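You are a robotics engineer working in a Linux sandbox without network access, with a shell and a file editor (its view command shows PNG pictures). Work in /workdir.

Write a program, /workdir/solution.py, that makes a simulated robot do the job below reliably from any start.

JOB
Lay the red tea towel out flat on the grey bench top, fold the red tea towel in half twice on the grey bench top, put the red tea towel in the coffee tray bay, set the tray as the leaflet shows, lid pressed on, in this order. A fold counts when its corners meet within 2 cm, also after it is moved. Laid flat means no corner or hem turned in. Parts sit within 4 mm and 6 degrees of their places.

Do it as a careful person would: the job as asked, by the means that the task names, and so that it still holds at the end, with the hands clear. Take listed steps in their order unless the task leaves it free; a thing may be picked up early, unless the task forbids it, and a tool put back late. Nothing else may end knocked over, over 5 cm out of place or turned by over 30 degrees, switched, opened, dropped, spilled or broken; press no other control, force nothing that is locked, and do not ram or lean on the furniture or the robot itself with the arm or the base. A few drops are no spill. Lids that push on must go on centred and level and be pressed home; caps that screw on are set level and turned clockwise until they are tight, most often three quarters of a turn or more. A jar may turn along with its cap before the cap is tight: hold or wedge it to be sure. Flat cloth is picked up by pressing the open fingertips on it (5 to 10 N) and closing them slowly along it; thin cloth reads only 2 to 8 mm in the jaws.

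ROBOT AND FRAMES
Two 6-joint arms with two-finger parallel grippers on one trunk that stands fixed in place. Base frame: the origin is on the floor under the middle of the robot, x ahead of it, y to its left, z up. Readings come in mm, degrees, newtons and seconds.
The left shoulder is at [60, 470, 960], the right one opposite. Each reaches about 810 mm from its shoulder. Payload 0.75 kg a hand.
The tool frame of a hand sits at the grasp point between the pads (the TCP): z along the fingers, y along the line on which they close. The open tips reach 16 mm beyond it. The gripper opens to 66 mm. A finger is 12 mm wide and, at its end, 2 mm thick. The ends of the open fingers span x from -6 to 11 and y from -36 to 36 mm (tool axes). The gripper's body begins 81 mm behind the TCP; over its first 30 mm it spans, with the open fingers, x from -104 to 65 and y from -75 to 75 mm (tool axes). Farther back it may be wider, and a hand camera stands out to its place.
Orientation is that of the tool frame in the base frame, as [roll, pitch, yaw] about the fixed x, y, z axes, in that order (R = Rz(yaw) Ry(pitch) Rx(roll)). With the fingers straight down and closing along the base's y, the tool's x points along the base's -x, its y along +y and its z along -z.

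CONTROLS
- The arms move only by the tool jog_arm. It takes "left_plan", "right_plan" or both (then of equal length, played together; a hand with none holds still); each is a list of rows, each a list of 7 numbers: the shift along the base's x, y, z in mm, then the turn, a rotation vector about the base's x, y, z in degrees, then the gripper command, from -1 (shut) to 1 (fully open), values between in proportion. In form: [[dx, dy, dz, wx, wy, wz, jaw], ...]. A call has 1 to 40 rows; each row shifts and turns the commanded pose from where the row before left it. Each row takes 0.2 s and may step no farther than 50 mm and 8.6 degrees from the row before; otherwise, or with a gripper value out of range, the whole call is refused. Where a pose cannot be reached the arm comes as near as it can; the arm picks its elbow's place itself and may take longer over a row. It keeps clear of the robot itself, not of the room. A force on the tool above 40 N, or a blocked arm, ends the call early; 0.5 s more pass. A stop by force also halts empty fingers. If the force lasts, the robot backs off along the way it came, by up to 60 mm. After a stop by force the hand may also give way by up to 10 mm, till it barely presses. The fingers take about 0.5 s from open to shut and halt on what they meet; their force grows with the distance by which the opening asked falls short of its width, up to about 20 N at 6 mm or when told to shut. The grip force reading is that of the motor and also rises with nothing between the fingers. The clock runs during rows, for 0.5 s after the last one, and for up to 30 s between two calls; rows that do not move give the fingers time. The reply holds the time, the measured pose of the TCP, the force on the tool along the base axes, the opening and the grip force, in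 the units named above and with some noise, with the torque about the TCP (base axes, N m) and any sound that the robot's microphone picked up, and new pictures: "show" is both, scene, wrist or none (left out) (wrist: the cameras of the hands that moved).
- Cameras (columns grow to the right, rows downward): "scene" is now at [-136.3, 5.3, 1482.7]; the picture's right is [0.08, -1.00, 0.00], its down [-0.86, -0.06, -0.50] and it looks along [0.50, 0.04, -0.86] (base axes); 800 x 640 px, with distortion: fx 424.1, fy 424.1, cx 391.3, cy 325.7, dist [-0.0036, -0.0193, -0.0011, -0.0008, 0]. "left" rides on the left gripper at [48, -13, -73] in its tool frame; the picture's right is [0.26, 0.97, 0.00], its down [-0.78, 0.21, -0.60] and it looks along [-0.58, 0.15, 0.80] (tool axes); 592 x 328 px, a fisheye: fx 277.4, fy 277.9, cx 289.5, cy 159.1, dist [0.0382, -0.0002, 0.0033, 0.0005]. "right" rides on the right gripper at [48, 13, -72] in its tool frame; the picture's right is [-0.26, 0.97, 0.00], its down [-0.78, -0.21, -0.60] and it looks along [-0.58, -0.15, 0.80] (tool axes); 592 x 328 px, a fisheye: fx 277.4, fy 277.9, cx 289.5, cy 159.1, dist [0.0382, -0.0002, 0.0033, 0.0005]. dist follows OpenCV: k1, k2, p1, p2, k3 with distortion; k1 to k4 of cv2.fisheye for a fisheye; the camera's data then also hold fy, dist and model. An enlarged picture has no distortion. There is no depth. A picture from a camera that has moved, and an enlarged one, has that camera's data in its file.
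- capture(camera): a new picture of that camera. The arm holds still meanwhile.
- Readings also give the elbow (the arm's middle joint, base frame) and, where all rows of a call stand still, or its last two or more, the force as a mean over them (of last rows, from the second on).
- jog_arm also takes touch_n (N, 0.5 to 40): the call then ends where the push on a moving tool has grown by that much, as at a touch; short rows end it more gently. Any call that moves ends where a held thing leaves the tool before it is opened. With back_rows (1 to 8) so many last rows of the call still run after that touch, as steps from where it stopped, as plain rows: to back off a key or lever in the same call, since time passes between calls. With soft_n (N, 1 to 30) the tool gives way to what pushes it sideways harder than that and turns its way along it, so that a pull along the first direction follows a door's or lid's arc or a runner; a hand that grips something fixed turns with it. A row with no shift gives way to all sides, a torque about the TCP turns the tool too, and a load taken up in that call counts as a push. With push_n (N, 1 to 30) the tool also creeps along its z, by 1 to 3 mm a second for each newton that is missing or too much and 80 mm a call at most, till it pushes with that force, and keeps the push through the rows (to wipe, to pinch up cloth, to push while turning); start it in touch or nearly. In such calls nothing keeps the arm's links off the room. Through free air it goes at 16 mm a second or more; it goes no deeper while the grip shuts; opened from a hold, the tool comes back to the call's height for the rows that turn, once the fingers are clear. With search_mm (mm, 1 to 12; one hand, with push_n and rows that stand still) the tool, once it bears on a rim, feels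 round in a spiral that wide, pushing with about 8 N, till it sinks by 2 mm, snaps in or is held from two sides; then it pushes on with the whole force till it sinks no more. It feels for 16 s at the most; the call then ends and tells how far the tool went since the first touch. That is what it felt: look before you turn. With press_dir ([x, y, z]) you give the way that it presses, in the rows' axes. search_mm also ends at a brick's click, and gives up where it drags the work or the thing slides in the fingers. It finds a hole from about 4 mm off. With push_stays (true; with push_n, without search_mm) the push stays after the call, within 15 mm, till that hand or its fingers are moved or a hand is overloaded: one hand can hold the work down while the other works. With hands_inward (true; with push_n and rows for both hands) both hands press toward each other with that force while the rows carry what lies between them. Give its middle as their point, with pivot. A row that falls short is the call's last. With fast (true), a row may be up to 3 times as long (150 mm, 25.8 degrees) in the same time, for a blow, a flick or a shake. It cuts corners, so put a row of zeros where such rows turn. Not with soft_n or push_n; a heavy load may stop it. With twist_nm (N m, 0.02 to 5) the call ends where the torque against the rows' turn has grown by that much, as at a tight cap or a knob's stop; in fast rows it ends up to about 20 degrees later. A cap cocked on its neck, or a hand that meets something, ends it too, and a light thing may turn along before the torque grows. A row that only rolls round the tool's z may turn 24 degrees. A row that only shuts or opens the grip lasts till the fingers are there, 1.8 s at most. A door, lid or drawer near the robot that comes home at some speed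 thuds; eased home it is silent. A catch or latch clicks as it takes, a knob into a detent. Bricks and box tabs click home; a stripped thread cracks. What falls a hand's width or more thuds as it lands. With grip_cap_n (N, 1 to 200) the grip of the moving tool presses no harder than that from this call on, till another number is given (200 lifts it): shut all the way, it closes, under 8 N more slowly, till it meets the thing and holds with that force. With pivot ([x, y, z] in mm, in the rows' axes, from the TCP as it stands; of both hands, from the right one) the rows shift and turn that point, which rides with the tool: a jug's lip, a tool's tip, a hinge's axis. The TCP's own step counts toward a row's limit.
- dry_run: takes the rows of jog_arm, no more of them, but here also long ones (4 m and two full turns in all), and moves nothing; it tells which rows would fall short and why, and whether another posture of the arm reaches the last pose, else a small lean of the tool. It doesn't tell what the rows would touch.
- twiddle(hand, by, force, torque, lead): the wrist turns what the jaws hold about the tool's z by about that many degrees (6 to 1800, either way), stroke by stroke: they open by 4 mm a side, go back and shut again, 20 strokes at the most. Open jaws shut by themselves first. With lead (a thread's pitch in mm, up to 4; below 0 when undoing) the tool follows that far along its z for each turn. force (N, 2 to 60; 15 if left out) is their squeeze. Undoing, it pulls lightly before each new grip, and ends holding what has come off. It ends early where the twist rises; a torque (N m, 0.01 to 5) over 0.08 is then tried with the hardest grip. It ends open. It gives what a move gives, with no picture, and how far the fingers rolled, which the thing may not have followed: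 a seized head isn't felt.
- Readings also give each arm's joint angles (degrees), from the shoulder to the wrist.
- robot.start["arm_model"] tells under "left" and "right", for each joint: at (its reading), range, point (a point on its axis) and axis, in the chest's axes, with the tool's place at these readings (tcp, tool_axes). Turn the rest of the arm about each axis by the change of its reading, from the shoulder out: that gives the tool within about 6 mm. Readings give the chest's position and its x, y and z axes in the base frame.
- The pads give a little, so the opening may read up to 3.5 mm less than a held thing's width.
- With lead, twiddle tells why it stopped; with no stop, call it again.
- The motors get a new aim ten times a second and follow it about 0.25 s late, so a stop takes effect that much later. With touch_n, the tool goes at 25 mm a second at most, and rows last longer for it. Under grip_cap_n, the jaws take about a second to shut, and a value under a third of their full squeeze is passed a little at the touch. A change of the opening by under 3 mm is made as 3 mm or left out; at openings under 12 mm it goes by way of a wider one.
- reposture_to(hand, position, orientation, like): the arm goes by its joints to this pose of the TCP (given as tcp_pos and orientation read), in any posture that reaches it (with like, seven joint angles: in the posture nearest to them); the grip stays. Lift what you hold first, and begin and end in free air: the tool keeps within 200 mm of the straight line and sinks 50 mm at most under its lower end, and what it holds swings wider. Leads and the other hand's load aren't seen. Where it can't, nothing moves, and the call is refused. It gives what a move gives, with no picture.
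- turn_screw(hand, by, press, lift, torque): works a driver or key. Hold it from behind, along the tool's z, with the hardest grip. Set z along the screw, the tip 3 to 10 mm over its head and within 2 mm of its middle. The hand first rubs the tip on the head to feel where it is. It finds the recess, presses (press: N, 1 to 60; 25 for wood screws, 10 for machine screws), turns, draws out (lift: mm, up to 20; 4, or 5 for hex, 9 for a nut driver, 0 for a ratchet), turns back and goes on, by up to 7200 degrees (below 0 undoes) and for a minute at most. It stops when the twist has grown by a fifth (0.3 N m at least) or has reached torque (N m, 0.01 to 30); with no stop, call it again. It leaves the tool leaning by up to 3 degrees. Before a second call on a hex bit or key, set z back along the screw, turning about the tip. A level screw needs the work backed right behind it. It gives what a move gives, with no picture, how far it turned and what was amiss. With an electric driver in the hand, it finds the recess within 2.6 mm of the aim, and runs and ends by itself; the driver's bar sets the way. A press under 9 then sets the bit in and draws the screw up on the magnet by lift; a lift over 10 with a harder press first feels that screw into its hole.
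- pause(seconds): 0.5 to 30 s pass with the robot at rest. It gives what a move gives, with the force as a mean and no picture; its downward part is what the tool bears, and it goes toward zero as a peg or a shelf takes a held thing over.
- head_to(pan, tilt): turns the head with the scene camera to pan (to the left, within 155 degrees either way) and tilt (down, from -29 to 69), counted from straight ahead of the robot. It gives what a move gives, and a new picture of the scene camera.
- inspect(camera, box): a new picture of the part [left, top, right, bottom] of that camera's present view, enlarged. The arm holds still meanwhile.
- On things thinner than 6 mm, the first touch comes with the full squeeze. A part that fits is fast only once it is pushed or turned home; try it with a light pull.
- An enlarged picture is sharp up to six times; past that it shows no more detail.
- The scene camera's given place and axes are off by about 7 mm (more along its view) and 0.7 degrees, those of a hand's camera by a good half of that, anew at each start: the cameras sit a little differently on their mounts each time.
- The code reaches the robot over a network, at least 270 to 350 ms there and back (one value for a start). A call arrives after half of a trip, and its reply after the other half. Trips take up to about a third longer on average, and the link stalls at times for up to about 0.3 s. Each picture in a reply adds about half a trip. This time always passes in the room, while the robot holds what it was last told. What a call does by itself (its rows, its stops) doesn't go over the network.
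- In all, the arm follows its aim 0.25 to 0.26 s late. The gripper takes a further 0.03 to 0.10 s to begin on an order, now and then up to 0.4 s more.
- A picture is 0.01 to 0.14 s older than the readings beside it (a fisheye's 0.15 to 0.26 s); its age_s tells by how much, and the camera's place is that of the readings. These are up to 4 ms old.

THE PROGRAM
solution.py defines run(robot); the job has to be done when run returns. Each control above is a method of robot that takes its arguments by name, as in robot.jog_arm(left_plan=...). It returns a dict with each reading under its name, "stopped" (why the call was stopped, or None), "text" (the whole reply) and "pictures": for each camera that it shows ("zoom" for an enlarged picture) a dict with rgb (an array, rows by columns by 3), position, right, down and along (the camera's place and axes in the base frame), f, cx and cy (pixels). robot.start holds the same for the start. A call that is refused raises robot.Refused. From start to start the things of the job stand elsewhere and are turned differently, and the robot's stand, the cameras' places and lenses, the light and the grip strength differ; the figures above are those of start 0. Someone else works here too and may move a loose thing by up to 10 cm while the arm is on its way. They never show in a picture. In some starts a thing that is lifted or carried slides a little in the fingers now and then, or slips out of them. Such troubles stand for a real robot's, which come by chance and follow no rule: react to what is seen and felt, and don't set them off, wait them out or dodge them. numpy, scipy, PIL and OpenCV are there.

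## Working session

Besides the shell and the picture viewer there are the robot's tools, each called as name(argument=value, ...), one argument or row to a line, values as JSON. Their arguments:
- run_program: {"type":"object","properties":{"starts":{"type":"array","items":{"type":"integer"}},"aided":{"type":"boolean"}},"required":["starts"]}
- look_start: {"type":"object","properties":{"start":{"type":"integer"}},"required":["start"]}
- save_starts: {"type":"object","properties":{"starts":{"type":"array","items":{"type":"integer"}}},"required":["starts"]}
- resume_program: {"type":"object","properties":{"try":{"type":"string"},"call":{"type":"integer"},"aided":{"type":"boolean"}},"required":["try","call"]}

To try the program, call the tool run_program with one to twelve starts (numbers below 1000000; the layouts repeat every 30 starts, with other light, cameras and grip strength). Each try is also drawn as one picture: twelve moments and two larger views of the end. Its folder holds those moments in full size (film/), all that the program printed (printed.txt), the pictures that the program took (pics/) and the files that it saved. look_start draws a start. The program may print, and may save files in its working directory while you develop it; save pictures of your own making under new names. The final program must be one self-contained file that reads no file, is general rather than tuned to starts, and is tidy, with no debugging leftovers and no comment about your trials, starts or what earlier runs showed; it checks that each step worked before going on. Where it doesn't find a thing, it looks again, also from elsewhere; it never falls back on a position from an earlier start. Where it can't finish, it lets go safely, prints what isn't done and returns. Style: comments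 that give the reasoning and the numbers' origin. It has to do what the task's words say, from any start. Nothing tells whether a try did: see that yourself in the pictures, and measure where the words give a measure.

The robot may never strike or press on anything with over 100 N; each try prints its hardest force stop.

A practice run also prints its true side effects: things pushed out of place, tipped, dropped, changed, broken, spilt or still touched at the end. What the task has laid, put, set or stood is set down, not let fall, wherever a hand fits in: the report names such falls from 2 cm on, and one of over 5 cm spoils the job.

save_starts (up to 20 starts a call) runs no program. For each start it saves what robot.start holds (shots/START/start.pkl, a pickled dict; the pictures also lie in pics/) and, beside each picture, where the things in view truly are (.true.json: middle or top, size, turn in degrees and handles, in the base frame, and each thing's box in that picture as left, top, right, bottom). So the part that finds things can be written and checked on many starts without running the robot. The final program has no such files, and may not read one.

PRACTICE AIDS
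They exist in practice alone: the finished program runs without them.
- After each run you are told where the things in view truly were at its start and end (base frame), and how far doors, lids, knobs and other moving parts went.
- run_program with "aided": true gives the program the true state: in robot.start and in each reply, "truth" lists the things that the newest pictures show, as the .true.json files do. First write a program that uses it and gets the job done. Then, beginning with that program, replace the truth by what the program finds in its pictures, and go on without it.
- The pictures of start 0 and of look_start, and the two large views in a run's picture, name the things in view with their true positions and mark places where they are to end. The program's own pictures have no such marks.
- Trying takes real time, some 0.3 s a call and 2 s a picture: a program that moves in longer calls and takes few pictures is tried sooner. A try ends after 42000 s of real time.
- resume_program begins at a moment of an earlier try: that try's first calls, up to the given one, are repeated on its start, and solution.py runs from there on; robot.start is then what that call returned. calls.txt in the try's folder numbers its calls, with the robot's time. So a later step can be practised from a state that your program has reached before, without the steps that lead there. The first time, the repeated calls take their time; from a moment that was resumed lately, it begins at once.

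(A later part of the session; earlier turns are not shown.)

View /workdir/tmp/m.png

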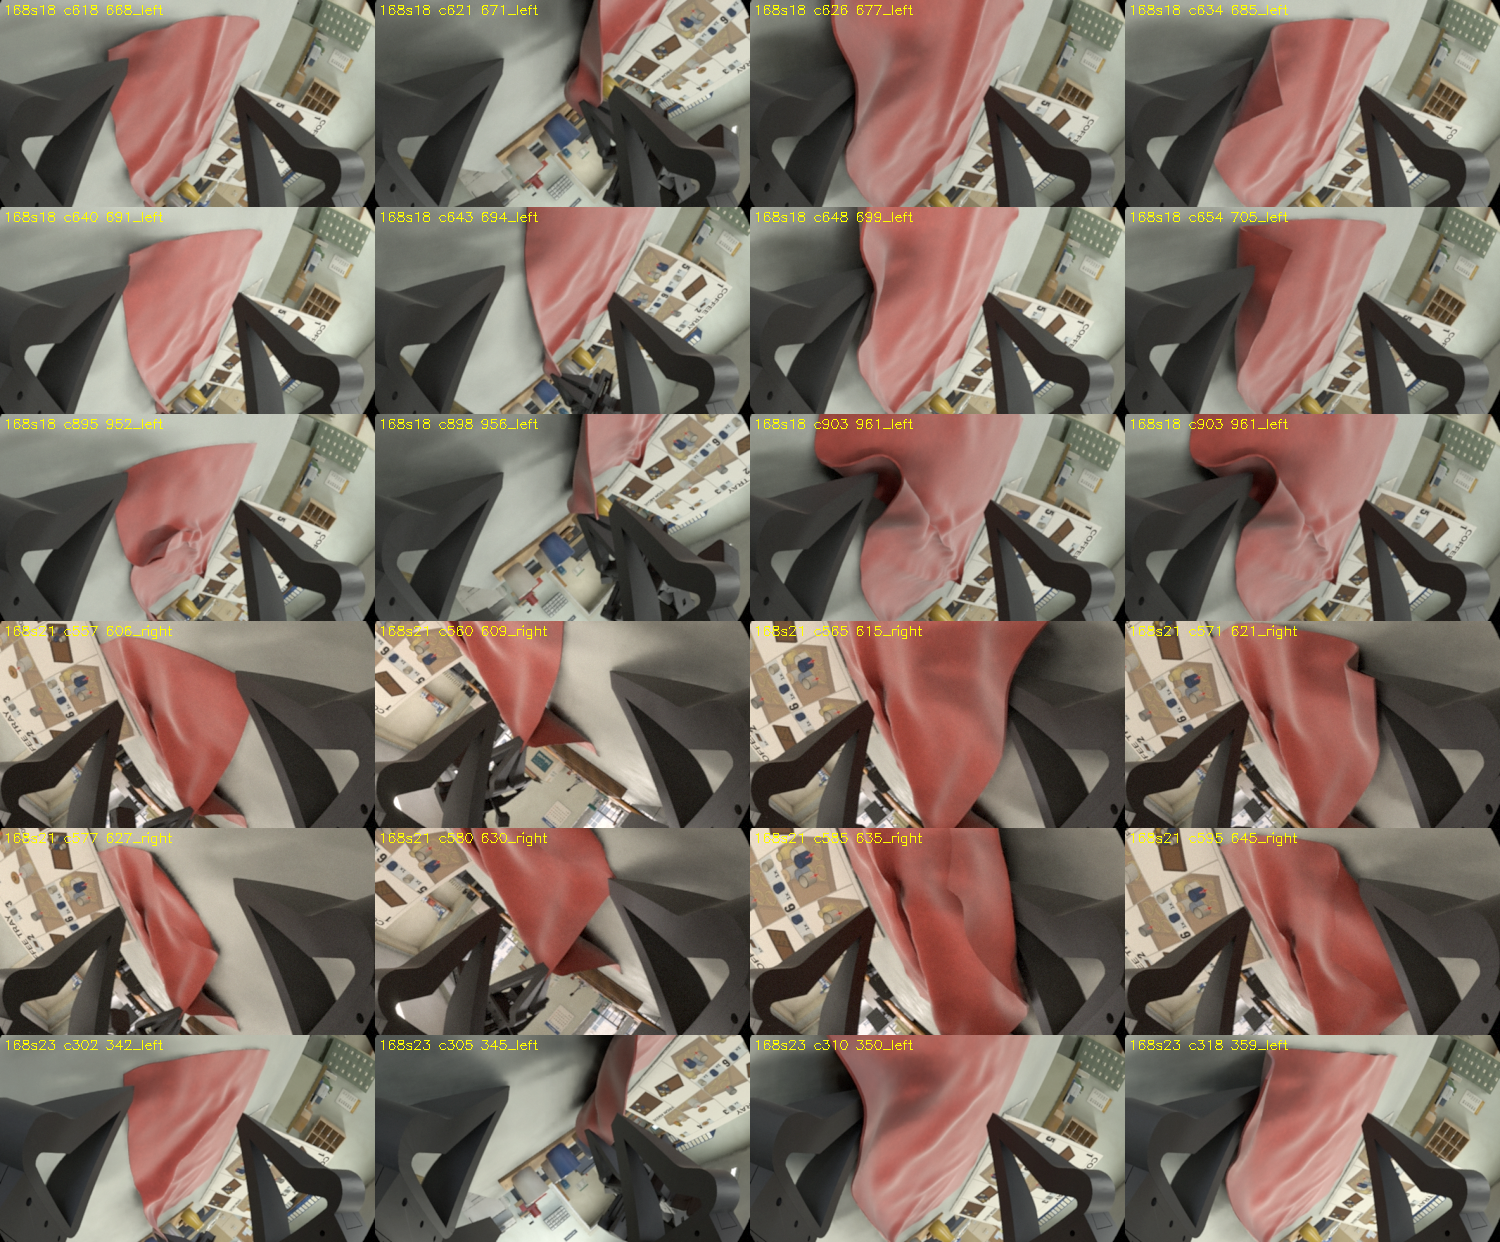

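```bash
cd /workdir; ls dev; wc -l dev/*.py; cat tmp/ed1.py | head -40; cat dev/fold.py
```

```text
cloth.py
cloth_136.py
cloth_163.py
cloth_164.py
cloth_165.py
cloth_167.py
core.py
crock.py
dbg.py
e.py
e1.py
e10.py
e11.py
e12.py
e13.py
e14.py
e15.py
e16.py
e17.py
e18.py
e2.py
e3.py
e4.py
e5.py
e6.py
e7.py
e8.py
e9.py
e_play.py
e_x.py
fit.py
fold.py
fold_136.py
fold_163.py
fold_165.py
fold_167.py
fold_flip.py
fold_margin.py
fold_tent.py
head.py
lay.py
lib0.py
m1.py
m2.py
m3.py
m4.py
main.py
old166
params.py
pinch.py
see.py
sites.py
spread.py
spread_164.py
spread_165.py
spread_167.py
things.py
towel.py
towel_old.py
vis.py
wrap.py
   288 dev/cloth.py
   228 dev/cloth_136.py
   236 dev/cloth_163.py
   229 dev/cloth_164.py
   259 dev/cloth_165.py
   282 dev/cloth_167.py
   384 dev/core.py
   339 dev/crock.py
    96 dev/dbg.py
     6 dev/e.py
     7 dev/e1.py
     8 dev/e10.py
    18 dev/e11.py
     4 dev/e12.py
    25 dev/e13.py
    33 dev/e14.py
    12 dev/e15.py
    27 dev/e16.py
    30 dev/e17.py
    15 dev/e18.py
     9 dev/e2.py
    12 dev/e3.py
     9 dev/e4.py
     4 dev/e5.py
    11 dev/e6.py
     9 dev/e7.py
    22 dev/e8.py
     9 dev/e9.py
    13 dev/e_play.py
    10 dev/e_x.py
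   150 dev/fit.py
   257 dev/fold.py
   204 dev/fold_136.py
   205 dev/fold_163.py
   205 dev/fold_165.py
   259 dev/fold_167.py
   204 dev/fold_flip.py
   182 dev/fold_margin.py
   203 dev/fold_tent.py
     5 dev/head.py
   155 dev/lay.py
   163 dev/lib0.py
    21 dev/m1.py
    27 dev/m2.py
    16 dev/m3.py
    22 dev/m4.py
    60 dev/main.py
     1 dev/params.py
    86 dev/pinch.py
   296 dev/see.py
     1 dev/sites.py
   274 dev/spread.py
   215 dev/spread_164.py
   236 dev/spread_165.py
   285 dev/spread_167.py
   114 dev/things.py
   169 dev/towel.py
   150 dev/towel_old.py
    46 dev/vis.py
     7 dev/wrap.py
  6852 total
import re
def sub(f,a,b,n=1):
    s=open('/workdir/dev/'+f).read(); assert s.count(a)>=1,(f,a); assert n!=1 or s.count(a)==1,(f,a,s.count(a)); open('/workdir/dev/'+f,'w').write(s.replace(a,b))
def block(f,start,end,new):
    s=open('/workdir/dev/'+f).read(); i=s.index(start); j=s.index(end,i+1) if end else len(s); open('/workdir/dev/'+f,'w').write(s[:i]+new+s[j:])
# ---------------------------------------------------------------------------
# Folding
# ---------------------------------------------------------------------------

# The corners have to meet within 20 mm, and the pictures tell their distance to about 3 mm. Towing adds a little.
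STRIP_GAP, PACKET_GAP, BAY_GAP = 17, 16, 17


def far_corners(bot, hems, guess, ahead, width):
    """For each hand the corner on which it is to lay its own, and the heading of that end."""
    end, ahead = find_end(bot.zoom(at_height(guess - 50 * toward(ahead), BENCH), 150 + width / 2.5), guess, ahead, width)
    v = toward(ahead + 90)
    return {arm: Hem(end + arm.side * width / 2 * v, -arm.side * v, -toward(ahead), hem.along - 1, 24)
            for arm, hem in hems.items()}, ahead


def come_down(bot, pair, corners, ahead, lean, steps, reach=20):
    """Bring each hand toward its corner by steps of (mm short, height), aiming anew by its own camera between them."""
    Rs = {arm: pair.pose(arm, at_height(corner.corner, BENCH + 22), ahead, lean)[1] for arm, corner in corners.items()}
    for k, (short, height) in enumerate(steps):
        if k:
            for arm, corner in corners.items():
                corner.align(arm.look(), reach)
            L('   aim',*[c.shift[:2] for c in corners.values()]) #D
        bot.move({arm: [(at_height(corner.grasp - short * toward(ahead), BENCH + height) - Rs[arm] @ TIPS, Rs[arm])]
                  for arm, corner in corners.items()}, step=9)
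        keep(*corners)


def roll_crease(bot, corners, mapped, ahead):
    """Edge each hand forward until its end of the crease has rolled to the middle of the cloth.

    A hand holds more or less of the cloth, by 2 cm. The crease tells how much, since it moves on in jumps of 21 mm,
    and for a hold of the usual depth the last jump comes 37 mm short of the corner."""
    u, moving = toward(ahead), list(corners)
    middle = at_height(sum(corner.corner for corner in mapped.values()) / 2 - WIDTH / 2 * u, BENCH)
    o='' #D
    while moving:
        view = bot.zoom(middle, 270)
        for arm in list(moving):
            short = (corners[arm].grasp - arm.tips) @ u
            o+=' %s%.0f:%d'%(arm.name[0],short,mapped[arm].to_crease(view)) #D
            if mapped[arm].to_crease(view) < WIDTH / 2 + 7 or short < 26:
                corners[arm].depth += min(short - 37, 32)
                moving.remove(arm)
        if moving and bot.rows({arm: [[*(2 * u), 0, 0, 0, arm.jaw]] * 3 for arm in moving})["stopped"]:
            raise Undone("the fold was hindered")
    L(_n[0],'  roll',o) #D


def let_down(bot, ahead):
    stroke_off(bot, 30, toward(ahead), [(14, 6), (34, 12), (40, 60)])


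def first_fold(bot, site, sheet):
    """Turn the near long hem over onto the far one. Lifting it also draws the far one within reach."""
    pair, hems = take_near_hem(bot, site, sheet)
    L(_n[0],'HELD 1') #D
    foot = vec(max(285, site.edge + 25), site.middle, BENCH)
    pair.go(*[(foot + vec(x, 0, z), 0, lean) for x, z, lean in ((5, 85, -10), (0, 130, -21), (18, 117, -28))], step=12)
    corners, ahead = far_corners(bot, hems, foot + 195 * AHEAD, 0, LENGTH)
    mapped = {arm: copy.copy(corner) for arm, corner in corners.items()}
    end = sum(corner.grasp for corner in corners.values()) / 2
    pair.go((at_height(end - 130 * toward(ahead), BENCH + 98), ahead, -35), step=12)
    come_down(bot, pair, corners, ahead, -35, [(102, 75), (80, 60)], 35)
    roll_crease(bot, corners, mapped, ahead)
    come_down(bot, pair, corners, ahead, -35, [(19, 60), (10, 42), (2, 25)])
    v=bot.zoom(at_height(foot+130*AHEAD,740),270); L('   lowB',*[m.to_crease(v) for m in mapped.values()]) #D
    let_down(bot, ahead)
    strip = Piece(site.towel(), ahead + 90)
    L('   beyond',*['%.0f'%((strip.corner(a.side,-1)-m.corner)@toward(ahead)) for a,m in mapped.items()]); pf(bot,'FOLD1'); uv(bot,strip.ahead,'  ') #D
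    return strip


def end_grip(arm, ahead):
    """The hands lean apart, both with the camera on the left, to fit side by side at the strip's end."""
    return leaning(down(ahead + 90), -arm.side * toward(ahead + 90), 20 if arm.side > 0 else 28)


def strip_place(bot, site):
    """The near end and the heading with most room for the strip, which has to point between leaflet and tray."""
    leaflet = placed(line((0, -210, 0), (0, 210, 0), 3).reshape(-1, 3), site.leaflet)
    tray = placed(line((-128, -185, 0), (128, -185, 0), 3).reshape(-1, 3), site.tray)

    def room(place):
        near, ahead = vec(*place[:2], 0), place[2]
        left, right = near + WIDTH / 4 * toward(ahead + 90), near - WIDTH / 4 * toward(ahead + 90)
        local = abs((np.vstack([leaflet, tray]) - near - LENGTH / 2 * toward(ahead)) @ about_z(ahead))[:, :2] - (LENGTH / 2, WIDTH / 4)
        gaps = (np.where(local.max(1) > 0, np.hypot(*local.clip(0).T), local.max(1)).min(), left[0] - site.edge, right[0] - 330,
                right[1] - (site.home[1] - 90), 590 - dist(left, bot.left.shoulder), 620 - dist(right, bot.right.shoulder))
        return min(*gaps, 35) - 0.25 * abs(ahead - 38) - 0.05 * dist(near, (345, 0))
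    best = max(lattice(range(320, 421, 10), range(-70, 141, 10), range(25, 56, 5)), key=room)
    return vec(*best[:2], 0), best[2]


def slew(bot, site, strip):
    """Turn the strip on the bench until one end points at the robot, where both hands reach it."""
    near, ahead = strip_place(bot, site)
    middle, half = near + LENGTH / 2 * toward(ahead), LENGTH / 2 - 40
    drag(bot, {arm: [strip.middle + t * (middle - strip.middle)    # drawn apart a little, so that it stays smooth
                     + arm.side * (half + 3 * (t > 0)) * toward(strip.ahead + t * (ahead - strip.ahead)) for t in np.linspace(0, 1, 10)]
               for arm in (bot.left, bot.right)})
    return Piece(site.towel(), ahead)


def holds_two(arm):
    """Unloaded, one layer reads up to 2.3 mm in the jaws and two from 2.7 on. The pads give 0.013 mm for each newton."""
    return holding(arm) and arm.width + 0.013 * arm.bot.now[arm.name + "_grasp_force"] > 2.5


def scoop(arm, hem, R, entry):
    """Take a corner of two layers by its faces: a finger goes under where the hem is raised, and runs along it."""
    R = leaning(R, hem.inward, 45)

    def at(along, depth, z):
        return at_height(hem.corner + along * hem.leg + depth * hem.inward, z) - lower_finger(R), R
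    for deeper in (0, 4):
        arm.move(*travel(arm, *at(20, -25, BENCH + 35)), width=FULL_WIDTH, step=45)
        arm.calibrate()
        hem.align(arm.look(), 32)
        arm.go(*at(20, -20, BENCH + 15), width=SCOOP_WIDTH, step=12)
        arm.rows(still(arm, 8), **pressing(3))
        floor = lower_tip(arm)[2]
        hem.align(arm.look(), 20, lambda p: floor)
        arm.move(at(25, -25, floor + 25), at(entry - 4, -20, floor + 25), at(entry - 2, -10, floor + 2), step=8)
        arm.go(*at(entry, 21 + deeper, floor + 2), step=6, **pressing(2))
        # The corner creeps some 10 mm toward the finger as it rides up on it.
        arm.move(at(entry - 10, 23 + deeper, floor + 5), at(27 + deeper, 19 + deeper, floor + 4), step=5)
        shut_on_lower(arm)
        L(_n[0],'   scoop a%.0f w %.1f f %.0f'%(hem.along,arm.width,arm.bot.now['right_grasp_force'])) #D
        if holds_two(arm):
            return True
        arm.grip(SCOOP_WIDTH)
        arm.go(arm.p - 45 * arm.R[:, 2], step=12)
    return False


def take_strip_end(bot, site, strip):
    """The left hand pinches up the closed corner of the strip's near end, and the right one scoops up the open one."""
    left, right = arms = bot.left, bot.right
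    for depth in (28, 32):
        hems = {arm: Hem(corner.point, -arm.side * strip.v, strip.u, 14, depth) for arm, corner in zip(arms, strip.spread.quad(strip.ahead))}
        hems[left].rise = 25
        pinch(bot, {left: hems[left]}, {left: end_grip(left, strip.ahead)}, thick=2)
        if scoop(right, hems[right], end_grip(right, strip.ahead), strip.width - 50):
            hems[left].along, hems[right].along = 20, 19    # how far beside the leaning fingers the edges come to lie
            return hems
        left.go(left.p - 10 * UP, step=8)
        stroke_off(bot, 30, -strip.u, [(30, 3), (36, 50)])
        strip = Piece(site.towel(), strip.ahead)
        pf(bot,'AGAIN') #D
        if strip.gap(bot, [-1], LENGTH) > STRIP_GAP + 2:
            break
    raise Undone("both layers of the strip's end could not be taken")


def second_fold(bot, site, strip):
    """Turn the strip's near end over onto its far one. Lifting it also draws the far one within reach."""
    left, right = arms = bot.left, bot.right
    hems, ahead, u = take_strip_end(bot, site, strip), strip.ahead, strip.u
    L(_n[0],'HELD 2') #D
    start = at_height((left.tips + right.tips) / 2, BENCH + 55)
    pair = Pair(bot, (left.tips - right.tips) @ strip.v + 4, {arm: end_grip(arm, 0) for arm in arms})
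    bot.move({arm: arm.arc(*pair.pose(arm, start + arm.side * pair.span / 2 * strip.v, ahead, 0)) for arm in arms}, step=10, twist=5)
    held(right,hems[right]) #D
    # The crease is to lie as near as the head still sees it, and as far right as the hand keeps off the crockery.
    crease = vec(max(300, site.edge + 70), max(site.home[1] - 120, -125), BENCH)
    pair.go(*[(crease - back * u + up * UP, ahead, lean) for back, up, lean in ((15, 110, -7), (66, 175, -13), (30, 150, -18))], step=12)
    corners, ahead = far_corners(bot, hems, crease + LENGTH / 2 * u, ahead, strip.width)
    end, u = sum(corner.grasp for corner in corners.values()) / 2, toward(ahead)
    pair.go(*[(at_height(end - short * u, BENCH + height), ahead, -22) for short, height in ((175, 135), (135, 95))], step=11)
    come_down(bot, pair, corners, ahead, -22, [(100, 70), (80, 60)], 35)
    # A double crease rolls on smoothly, and the corner lands as far ahead as the hand's advance and height came to.
    come_down(bot, pair, corners, ahead, -22, [(64, 58), (47, 55), (32, 40), (20, 25)])
    bot.zoom(at_height(end-100*u,750),190); uv(bot,ahead,'  ') #D
    whole = holds_two(right)
    let_down(bot, ahead)
    packet = Piece(site.towel(), ahead)
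    uv(bot,packet.ahead,'FOLD2 t=%d'%bot.clock) #D
    if not whole:
        raise Undone("a layer slipped in the second fold")
    return packet


# ---------------------------------------------------------------------------
# Into the bay
# ---------------------------------------------------------------------------

def sight_bay(bot, site):
    """Hold the empty hand over the bay and find where it truly is there."""
    arm, bay = bot.left, placed(BAY, site.tray)
    sight, R = Sight(arm), down(site.tray[2] + 90)
    arm.move(*travel(arm, at_height(bay + vec(30, 0, 0), 850), R), width=FULL_WIDTH, step=45)
    for _ in range(3):
        sight.look(placed(np.concatenate([TRAY_EDGES, TRAY_FOOT]), site.tray), bay)
        if sight.sure:
            return sight.offset
    return np.zeros(3)


def shove(bot, site, packet):
    """Draw the packet by its closed corner to the tray's side. It swings round as it goes, to trail that corner."""
    site.see_tray()
    start = packet.corner(-1, 1) + 35 * packet.u - 32 * packet.v
    goal = flat(placed(vec(70, -305, 0), site.tray))    # this leaves 7 cm for a finger between that corner and the wall
    goal[0] = min(goal[0], 505)     # as far as an upright pinch reaches
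    bend = vec(start[0], 0.65 * start[1] + 0.35 * goal[1], 0)
    drag(bot, {bot.left: [*np.linspace(start, bend, 4)[:3], *np.linspace(bend, goal - vec(10, 50, 0), 6), goal]})
    return Piece(site.towel(), -65)


def tow_in(bot, site, packet):
    """Tow the packet over the rim by its closed corner. Hanging, it would fall open; trailing, its layers stay as they lie."""
    uv(bot,packet.ahead,'SHOVED') #D
    arm, bay, along = bot.left, placed(BAY, site.tray) - flat(sight_bay(bot, site)), site.tray[2]
    hem = Hem(packet.corner(-1, 1), -packet.v, packet.u, 12, 29)
    pinch(bot, {arm: hem}, {arm: upright(arm, hem.spot, packet.u, side=packet.ahead + 90)}, thick=2.5, tries=5)
    L(_n[0],'HELD 3'); bot.call('capture',camera='scene'); uv(bot,packet.ahead,'  ') #D

    def over(x, y, z, spine):
        return reaching(arm, at_height(bay + about_z(along) @ vec(x, y, 0), BENCH + z), down(along + spine + 90))
    # The way runs along the far wall and then the left one, and the hand turns as the trailing packet does.
    x, y, _ = about_z(-along) @ (arm.tips - bay)
    arm.move(over(x, y + 30, 65, packet.ahead), over(85, -160, 65, -55), over(85, 0, 65, -53), step=14)
    arm.move(over(75, 52, 65, -49), over(40, 78, 65, -39), over(-30, 80, 55, -18), over(-60, 74, 42, -8), over(-82, 68, 32, 0), step=10)
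    bot.zoom(bay,200); uv(bot,0,'  in') #D
    arm.go(*over(-79, 65, 24, 0), step=6)
    arm.grip(24)
    bot.call("pause", seconds=0.5)
    arm.go(arm.p + 60 * UP, step=10)
    park(bot, arm)


def centre_in_bay(bot, site):
    """Where the packet's open end still rests on a wall, slide it to the bay's middle. Returns the packet."""
    site.see_tray()
    bay, along = placed(BAY, site.tray), site.tray[2]
    for last in (False, False, True):
        packet = Piece(Spread(bot.zoom(bay, 230), BENCH + 12), along)
        uv(bot,packet.ahead,'BAY'); pf(bot,'BAYED'); L('   ends',*[((packet.corner(1, side) - bay) @ about_z(along))[:2] for side in (1, -1)]) #D
        if all((abs((packet.corner(1, side) - bay) @ about_z(along))[:2] < BAY_HALF + 10 * last).all() for side in (1, -1)):
            return packet
        if last or dist(packet.middle, bay) > 70:
            raise Undone("the towel does not lie in the bay")
        drag(bot, {bot.left: np.linspace(packet.middle + 35 * packet.u, flat(bay) + 35 * toward(along), 10)})


def bring_tray_back(bot, site):
    """Each hand draws the tray as far as it reaches. It stops 12 mm short, for the finger between it and the board."""
    for _ in range(5):
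        arm = bot.left if site.tray[1] > 230 else bot.right
        site.pull_tray(arm, -1, 185 if arm is bot.left else site.home[1] + 12)
        park(bot, arm)
        site.see_tray()
        if dist(site.tray, site.home) < 30:
            return
    raise Undone("the tray would not slide back")
```

```bash
cd /workdir; cat dev/spread.py; cat dev/main.py; cat dev/params.py
```

```text
# ---------------------------------------------------------------------------
# The work place
# ---------------------------------------------------------------------------

WORK_VIEW = 8, 47       # the head's pan and tilt that take in all of the bench that the hands reach


class Site:
    """The tray, the leaflet, and the patch of bench where the towel is worked.

    Both hands reach the bench only where the tray stands, so the tray goes to the left for that time."""

    def __init__(self, bot):
        self.bot = bot
        park(bot, bot.left, bot.right)
        self.home = self.tray = look_for(bot, "the tray", -5, 50, self.find_tray)
        self.leaflet = look_for(bot, "the leaflet", *WORK_VIEW, self.find_leaflet)
        x, y, _ = self.home
        self.edge = x - 150 - self.bench_beyond(vec(x - 150, y + 100, BENCH), -AHEAD)
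        self.aside = y + np.clip(self.bench_beyond(vec(x + 170, y + 300, BENCH), toward(90)) + 120, 400, 545)
        # The near hem lies where the hands clear the platform, and the far one keeps off the leaflet's foot.
        self.near = max(self.edge + 25, min(297, self.leaflet[0] - 27 - WIDTH))
        self.middle = float(np.clip(0, y + 72, self.aside - 185 - LENGTH / 2 - 30))
        L('site',self.home,self.leaflet,'0.5 edge %.0f aside %.0f near %.0f middle %.0f'%(self.edge,self.aside-y,self.near,self.middle)) #D

    def find_tray(self):
        poses = lattice(range(330, 560, 8), range(-250, 150, 8), range(-8, 9, 4))
        return calibrate_scene(self.bot, search(Edges(self.bot.scene), TRAY_EDGES, poses, [5, 5, 2])[0])

    def find_leaflet(self):
        poses = self.home * (1, 1, 0) + lattice(range(130, 330, 8), range(-220, 60, 8), range(-12, 13, 3))
        leaflet, merit = search(Edges(self.bot.scene), LEAFLET_EDGES, poses, [5, 5, 2])
        L('leaflet %.2f'%merit) #D
        return leaflet if merit > 0.25 else None

    def read_plan(self):
        self.bot.call("capture", camera="scene")
        leaflet = self.find_leaflet()
        if leaflet is None:
            return None
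        self.leaflet = leaflet
        return read_leaflet(self.bot.zoom(placed(on_plan(BAY), leaflet), 130), leaflet)

    def bench_beyond(self, start, way):
        """How far the pale bench top shows from a point on it in a direction."""
        view = self.bot.scene
        band = grid(start + 300 * way, way, np.cross(UP, way), 300, 60)
        light = np.percentile(sample(view, view.rgb.min(2).astype(np.float32), band), 80, axis=1)
        return float(np.count_nonzero(light > 0.62 * np.percentile(light[:200], 90)))

    def towel(self):
        """The towel as the head sees it: first anywhere on the bench, then enlarged."""
        self.bot.call("capture", camera="scene")
        ring = Spread(self.bot.scene).ring
        pixels = self.bot.scene.pixel(ring)
        return Spread(self.bot.zoom((ring.min(0) + ring.max(0)) / 2, (np.ptp(pixels, axis=0) * (1, 1.25)).max() + 60))

    def pull_tray(self, arm, wall, y):
        """Draw the tray along by the left (1) or the right (-1) wall until its middle is at y. Pushed, it would slew."""
        start = at_height(placed(vec(0, 182.5 * wall, 0), self.tray), 757)
        end = vec(self.home[0], y + 182.5 * wall, 759)
        def pose(tips):
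            R = upright(arm, tips, toward(90), [0], 180)
            return tips - R @ TIPS, R
        arm.move(*travel(arm, *pose(start + 45 * UP)), width=56, step=45)
        arm.settle(*pose(start + 25 * UP), within=3, tries=2)
        arm.go(*pose(start), step=12)
        arm.grip(0, grip_cap_n=200)
        L(_n[0],'  tray w',arm.width) #D
        if arm.width > 3:
            arm.move(*[pose(tips) for tips in np.linspace(start, end, 7)[1:]], step=20)
            self.tray = vec(self.home[0], arm.tips[1] - 182.5 * wall, 0)
        arm.grip(24)
        arm.go(arm.p + 45 * UP, step=15)

    def see_tray(self):
        self.tray = look_for(self.bot, "the tray", WORK_VIEW[0] + 25 * (self.tray[1] > 200), WORK_VIEW[1],
                             lambda: find_tray(self.bot, self.tray))
        L('   tray seen',self.tray) #D
        self.bot.face(*WORK_VIEW)

    is_clear = property(lambda self: self.tray[1] > self.aside - 35)

    def clear(self):
        """Take the tray aside."""
        for _ in range(4):
            if self.is_clear:
                return
            self.pull_tray(self.bot.left, 1, self.aside)
            park(self.bot, self.bot.left)
            self.see_tray()
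        raise Undone("the tray would not slide aside")


# ---------------------------------------------------------------------------
# Laying the towel out
# ---------------------------------------------------------------------------

def pick_up(bot, site):
    """Pinch the towel wherever it lies. Returns the hand that holds it."""
    for attempt in range(6):
        heap = look_for(bot, "the towel", *WORK_VIEW, site.towel)
        spots = heap.ring.mean(0) + RANDOM.normal(0, 25 + 10 * attempt, (30, 3)) * (1, 1, 0)
        spot = max(spots, key=lambda p: min(heap.depth(p), 45) - 0.2 * dist(p, (400, p[1])))
        arm = bot.left if spot[1] > -40 else bot.right
        try:
            pinch(bot, {arm: Patch(spot, toward(arm.bearing(spot) + 90 + (0, 35, -35)[attempt % 3]))}, thick=2, tries=1)
            return arm
        except Undone:
            arm.grip(FULL_WIDTH)
            park(bot, arm)
    raise Undone("the towel could not be picked up")


def take_diagonal(bot, site, holder):
    """Get two opposite corners into the hands. What hangs lowest is a corner, and from there the opposite one."""
    holder.go(*reaching(holder, at_height(holder.tips, max(holder.tips[2], 1020)), holder.R), step=25)
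    p = vec(380, np.clip(holder.p[1], -60, 280), 1350)
    holder.swing(p, holder.radial(p, 10), step=30)
    keep(holder)
    for _ in range(6):
        taker = bot.right if holder is bot.left else bot.left
        if holder is bot.right:
            site.clear()
        taker.swing(*wait_pose(taker), step=45, width=FULL_WIDTH)
        for twist, deeper in ((0, -4), (22, 6), (-20, -14), (10, 0)):
            length = catch(bot, taker, holder, twist + RANDOM.uniform(-8, 8), deeper)
            if length:
                break
        else:
            break
        if length > LENGTH + 8 and site.is_clear:
            return
        hand_over(bot, holder, taker)
        holder = taker
    raise Undone("two opposite corners could not be caught")


def lay_triangle(bot, site):
    """Stretch the diagonal and lay it down, both halves trailing."""
    arms = bot.left, bot.right
    x, y = max(site.near, 290), max(site.middle, site.home[1] + 75)
    ways = {arm: vec(350, y + 130 * arm.side, 1200) for arm in arms}
    bot.move({arm: arm.arc(p, arm.radial(p, 25, -125 * arm.side)) for arm, p in ways.items()}, step=25)
    pair = Pair(bot, 455, {arm: down(-90 * arm.side) for arm in arms})
    bot.move({arm: arm.arc(*pair.pose(arm, vec(x + 30, y + 160 * arm.side, 1085), 0, 25)) for arm in arms}, step=25)
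    pair.go((vec(x + 30, y, 1085), 0, 25), step=12)
    pair.go(*[(vec(x + dx, y, BENCH + z), 0, 25) for dx, z in ((-20, 250), (20, 200), (115, 115), (235, 35))], step=20)
    pair.span = 425     # let go under tension, the cloth would spring back in a heap
    pair.go((vec(x + 255, y, BENCH + 28), 0, 25), step=10)


def let_go(bot, arm):
    arm.grip(40)
    arm.move((arm.p + vec(0, 30 * arm.side, 10), None), (arm.p + vec(0, 30 * arm.side, 80), None))
    park(bot, arm)


def take_long_hem(bot, site):
    """Each tip of the triangle shares a long hem with the farther hand. The other hand takes the uppermost tip."""
    triangle, choices = site.towel(), []
    pt(bot,'triangle') #D
    for tip in triangle.corners:
        keeper, arm = sorted((bot.left, bot.right), key=lambda arm: -dist(arm.tips, tip.point))
        legs = sorted(tip.legs, key=lambda leg: -leg @ (keeper.tips - tip.point))
        if 60 < tip.angle < 120 and tip.point[0] < keeper.tips[0] - 110 and 0.72 < dist(keeper.tips, tip.point) / LENGTH < 1.05:
            choices.append((hem_shows(triangle.view, tip.point, legs[0], 230), keeper, arm, Hem(tip.point, *legs, depth=26)))
            L('   tip',tip.point[:2],'ang %.0f blunt %.0f d %.0f shows %.2f'%(tip.angle,tip.blunt,dist(keeper.tips,tip.point),choices[-1][0])) #D
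    shows, keeper, arm, hem = max(choices, key=lambda choice: choice[0], default=(0, None, None, None))
    if shows < 0.7:
        raise Undone("no tip of the triangle lies free")
    let_go(bot, arm)
    hem.sweep = 0
    pinch(bot, {arm: hem})
    return Pair(bot, LENGTH - hem.along - 10, {either: down(90 * arm.side) for either in (arm, keeper)})


def lay_sheet(bot, site, pair):
    """Hang the towel from its long hem and draw it down onto the bench, away from the robot.

    The way starts shallow, which bends the bottom hem back before it bears weight and could tuck under.
    It ends so low that the flap in the jaws cannot fall back beneath the fingers."""
    hang, span = WIDTH - pair.bite, pair.span

    def at(x, z, lean=15):
        return vec(site.near + x, site.middle, BENCH + z), 0, lean
    pair.span = span - 25
    pair.go(at(60, hang + 70, 0), step=25)
    pair.span = span + 6
    pair.go(at(-20, hang + 50, 0), step=15)
    bot.zoom(vec(site.near-20,site.middle,920),400); bites(bot) #D
    pair.go(at(-63, hang + 30), at(-63, hang + 14), step=12)
    bot.call("pause", seconds=1)
    pair.go(at(40, hang - 32, 0), at(hang - 22, 30, 0), at(hang - 4, 11, 5), step=15)
    bot.zoom(vec(430,site.middle,740),300) #D
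    stroke_off(bot, 16, AHEAD, [(22, 0), (38, 3), (38, 40)])
    return site.towel()


def flaws(sheet):
    """By how many mm the outline falls short of a flat towel's, at its worst corner or side."""
    a, b, c, d = corners = sheet.quad()
    sides = [LENGTH - dist(a.point, b.point), LENGTH - dist(c.point, d.point), WIDTH - dist(a.point, c.point), WIDTH - dist(b.point, d.point)]
    L('   sides short',np.array(sides),'blunt',np.array([k.blunt for k in corners]),'ang',np.array([k.angle for k in corners]).round(),'area %.3f'%(sheet.area/LENGTH/WIDTH),len(sheet.corners)) #D
    return max(*sides, *[2 * k.blunt for k in corners], 20 * (len(sheet.corners) - 4), 350 * (1 - sheet.area / LENGTH / WIDTH))


def near_hem(sheet):
    """The left and right end of the near long hem, and the direction from it onto the cloth."""
    a, b = (flat(corner.point) for corner in sheet.quad()[:2])
    if dist(a, b) < LENGTH - 45 or abs(heading(a - b) - 90) > 25 or sheet.area < 0.65 * LENGTH * WIDTH:
        raise Undone("the near hem does not lie free")
    return a, b, np.cross(unit(a - b), UP)


def take_near_hem(bot, site, sheet):
    """Take both corners of the near long hem by their faces. Pinched up, they would come out creased and uneven."""
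    left, right = bot.left, bot.right
    a, b, u = near_hem(sheet)
    # A hand that leans for scooping reaches 140 mm back, and the platform begins at x = 196.
    drag(bot, {arm: np.linspace((a + b) / 2 + 120 * u + arm.side * 150 * unit(a - b), vec(365 + 120, site.middle + arm.side * 153, 0), 10)
               for arm in (left, right)})
    a, b, u = near_hem(site.towel())
    pt(bot,'DRAGGED') #D
    v, ahead = unit(a - b), heading(u)
    Rs = {arm: down(90 * arm.side) for arm in (left, right)}
    # A pleat raises the hem for the first finger to go under. It draws each corner in by half its width.
    pinch(bot, {left: Pleat(b + 205 * v, u)}, thick=0)
    tips, R = at_height(left.tips + 18 * u + 20 * v, BENCH + 58), leaning(leaning(down(ahead + 180), -v, 30), -u, 12)
    left.go(*reaching(left, tips, R), step=10)
    hems = {left: Hem(a - 25 * v - 15 * u, -v, u), right: Hem(b + 30 * v - 15 * u, v, u)}
    trace(right, hems[right], about_z(ahead) @ Rs[right], left)
    left.grip(40)
    tips, R = at_height(b + 20 * v + 21 * u, BENCH + 42), leaning(leaning(down(ahead - 90), v, 12), -u, 15)
    bot.move({left: [(left.p + 70 * UP + 30 * v, None)] * 2, right: [(right.p + 20 * UP, None), reaching(right, tips, R)]}, step=12)
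    keep(right)
    trace(left, hems[left], about_z(ahead) @ Rs[left], right)
    pair = Pair(bot, LENGTH - 55, Rs, 27)
    pair.go((at_height((left.tips + right.tips) / 2, BENCH + 55), ahead, 0), step=12)
    for arm, hem in hems.items():
        hem.along = overhang(arm) - 4
        held(arm, hem) #D
    pair.span = LENGTH - hems[left].along - hems[right].along
    return pair, hems


def one_hand(bot):
    """After a mishap: free all hands but one that still holds the towel, and return that one."""
    holder = max((arm for arm in (bot.left, bot.right) if holding(arm)), key=lambda arm: RANDOM.random(), default=None)
    for arm in (bot.left, bot.right):
        if arm is not holder:
            let_go(bot, arm)
    return holder


def shake_out(bot, site, holder):
    """From a heap, or from the one hand that holds it anyhow, get the towel's long hem into both hands."""
    take_diagonal(bot, site, holder or pick_up(bot, site))
    L(_n[0],'DIAGONAL',bot.clock) #D
    lay_triangle(bot, site)
    return take_long_hem(bot, site)


def lay_flat(bot, site, pair):
    """Laying it again by the near hem turns the towel over, so what was creased in the fingers then hangs free."""
    for last in (False, False, False, True):
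        sheet = lay_sheet(bot, site, pair)
        pt(bot,'SHEET') #D
        if flaws(sheet) < 15:   # a flat towel's outline is within 10 mm, and the narrowest turned hem takes off 20
            return sheet
        if last:
            raise Undone("the towel does not lie flat")
        pair, _ = take_near_hem(bot, site, sheet)
        L(_n[0],'NEAR HEM',bot.clock) #D
# ---------------------------------------------------------------------------
# The job
# ---------------------------------------------------------------------------

# One round from heap to bay takes about 700 s. Cloth never falls the same way twice, so a fresh round is worth a try.
PATIENCE = 6000


def check(gap, limit, bot):
    """Once the time for fresh rounds is nearly spent, what is close to the limit has to do."""
    return gap <= limit + 4 * (bot.clock > PATIENCE - 1200)


def stow_towel(bot, site):
    """Lay the towel flat, fold it twice and put it in the bay. Whatever comes out wrong is taken up and begun again."""
    holder = None
    for _ in range(40):
        if bot.clock > PATIENCE:
            break
        try:
            pair = shake_out(bot, site, holder)
            L(_n[0],'LONG HEM',bot.clock) #D
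            strip = first_fold(bot, site, lay_flat(bot, site, pair))
            if not check(strip.gap(bot, (1, -1), LENGTH), STRIP_GAP, bot):
                raise Undone("the first fold is askew")
            packet = second_fold(bot, site, slew(bot, site, strip))
            if not check(packet.gap(bot, [1], LENGTH / 2), PACKET_GAP, bot):
                raise Undone("the corners do not meet")
            tow_in(bot, site, shove(bot, site, packet))
            if not check(centre_in_bay(bot, site).gap(bot, [1], LENGTH / 2, BENCH + 12), BAY_GAP, bot):
                raise Undone("the fold came apart on the way")
            L(_n[0],'STOWED',bot.clock) #D
            return
        except (Undone, bot.robot.Refused, ValueError) as mishap:   # ValueError: a picture with nothing to measure in it
            print("Starting the towel again:", mishap)
            import traceback; L(_n[0],'UNDONE t=%d'%bot.clock,mishap,'' if isinstance(mishap,Undone) else traceback.format_exc()[-700:]) #D
            holder = one_hand(bot)
    raise Undone("the towel would not come out right")


def release(bot):
    """Set down whatever a hand still holds, and take both hands clear."""
    for arm in (bot.left, bot.right):
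        if holding(arm):
            arm.go(*reaching(arm, at_height(arm.tips, BENCH + 45), arm.R), step=12, touch_n=15)
        let_go(bot, arm)


def run(robot):
    bot = Bot(robot)
    steps = [("lay the towel flat, fold it twice and put it in the bay", stow_towel),
             ("put the tray back", bring_tray_back), ("set the tray", set_tray)]
    try:
        site = Site(bot)
        while steps:
            steps[0][1](bot, site)
            steps.pop(0)
    except (Undone, robot.Refused) as mishap:
        print("Stopped: %s. Not done: %s." % (mishap, "; ".join(name for name, _ in steps)))
        release(bot)
PARAMS=dict(T=1500)
```

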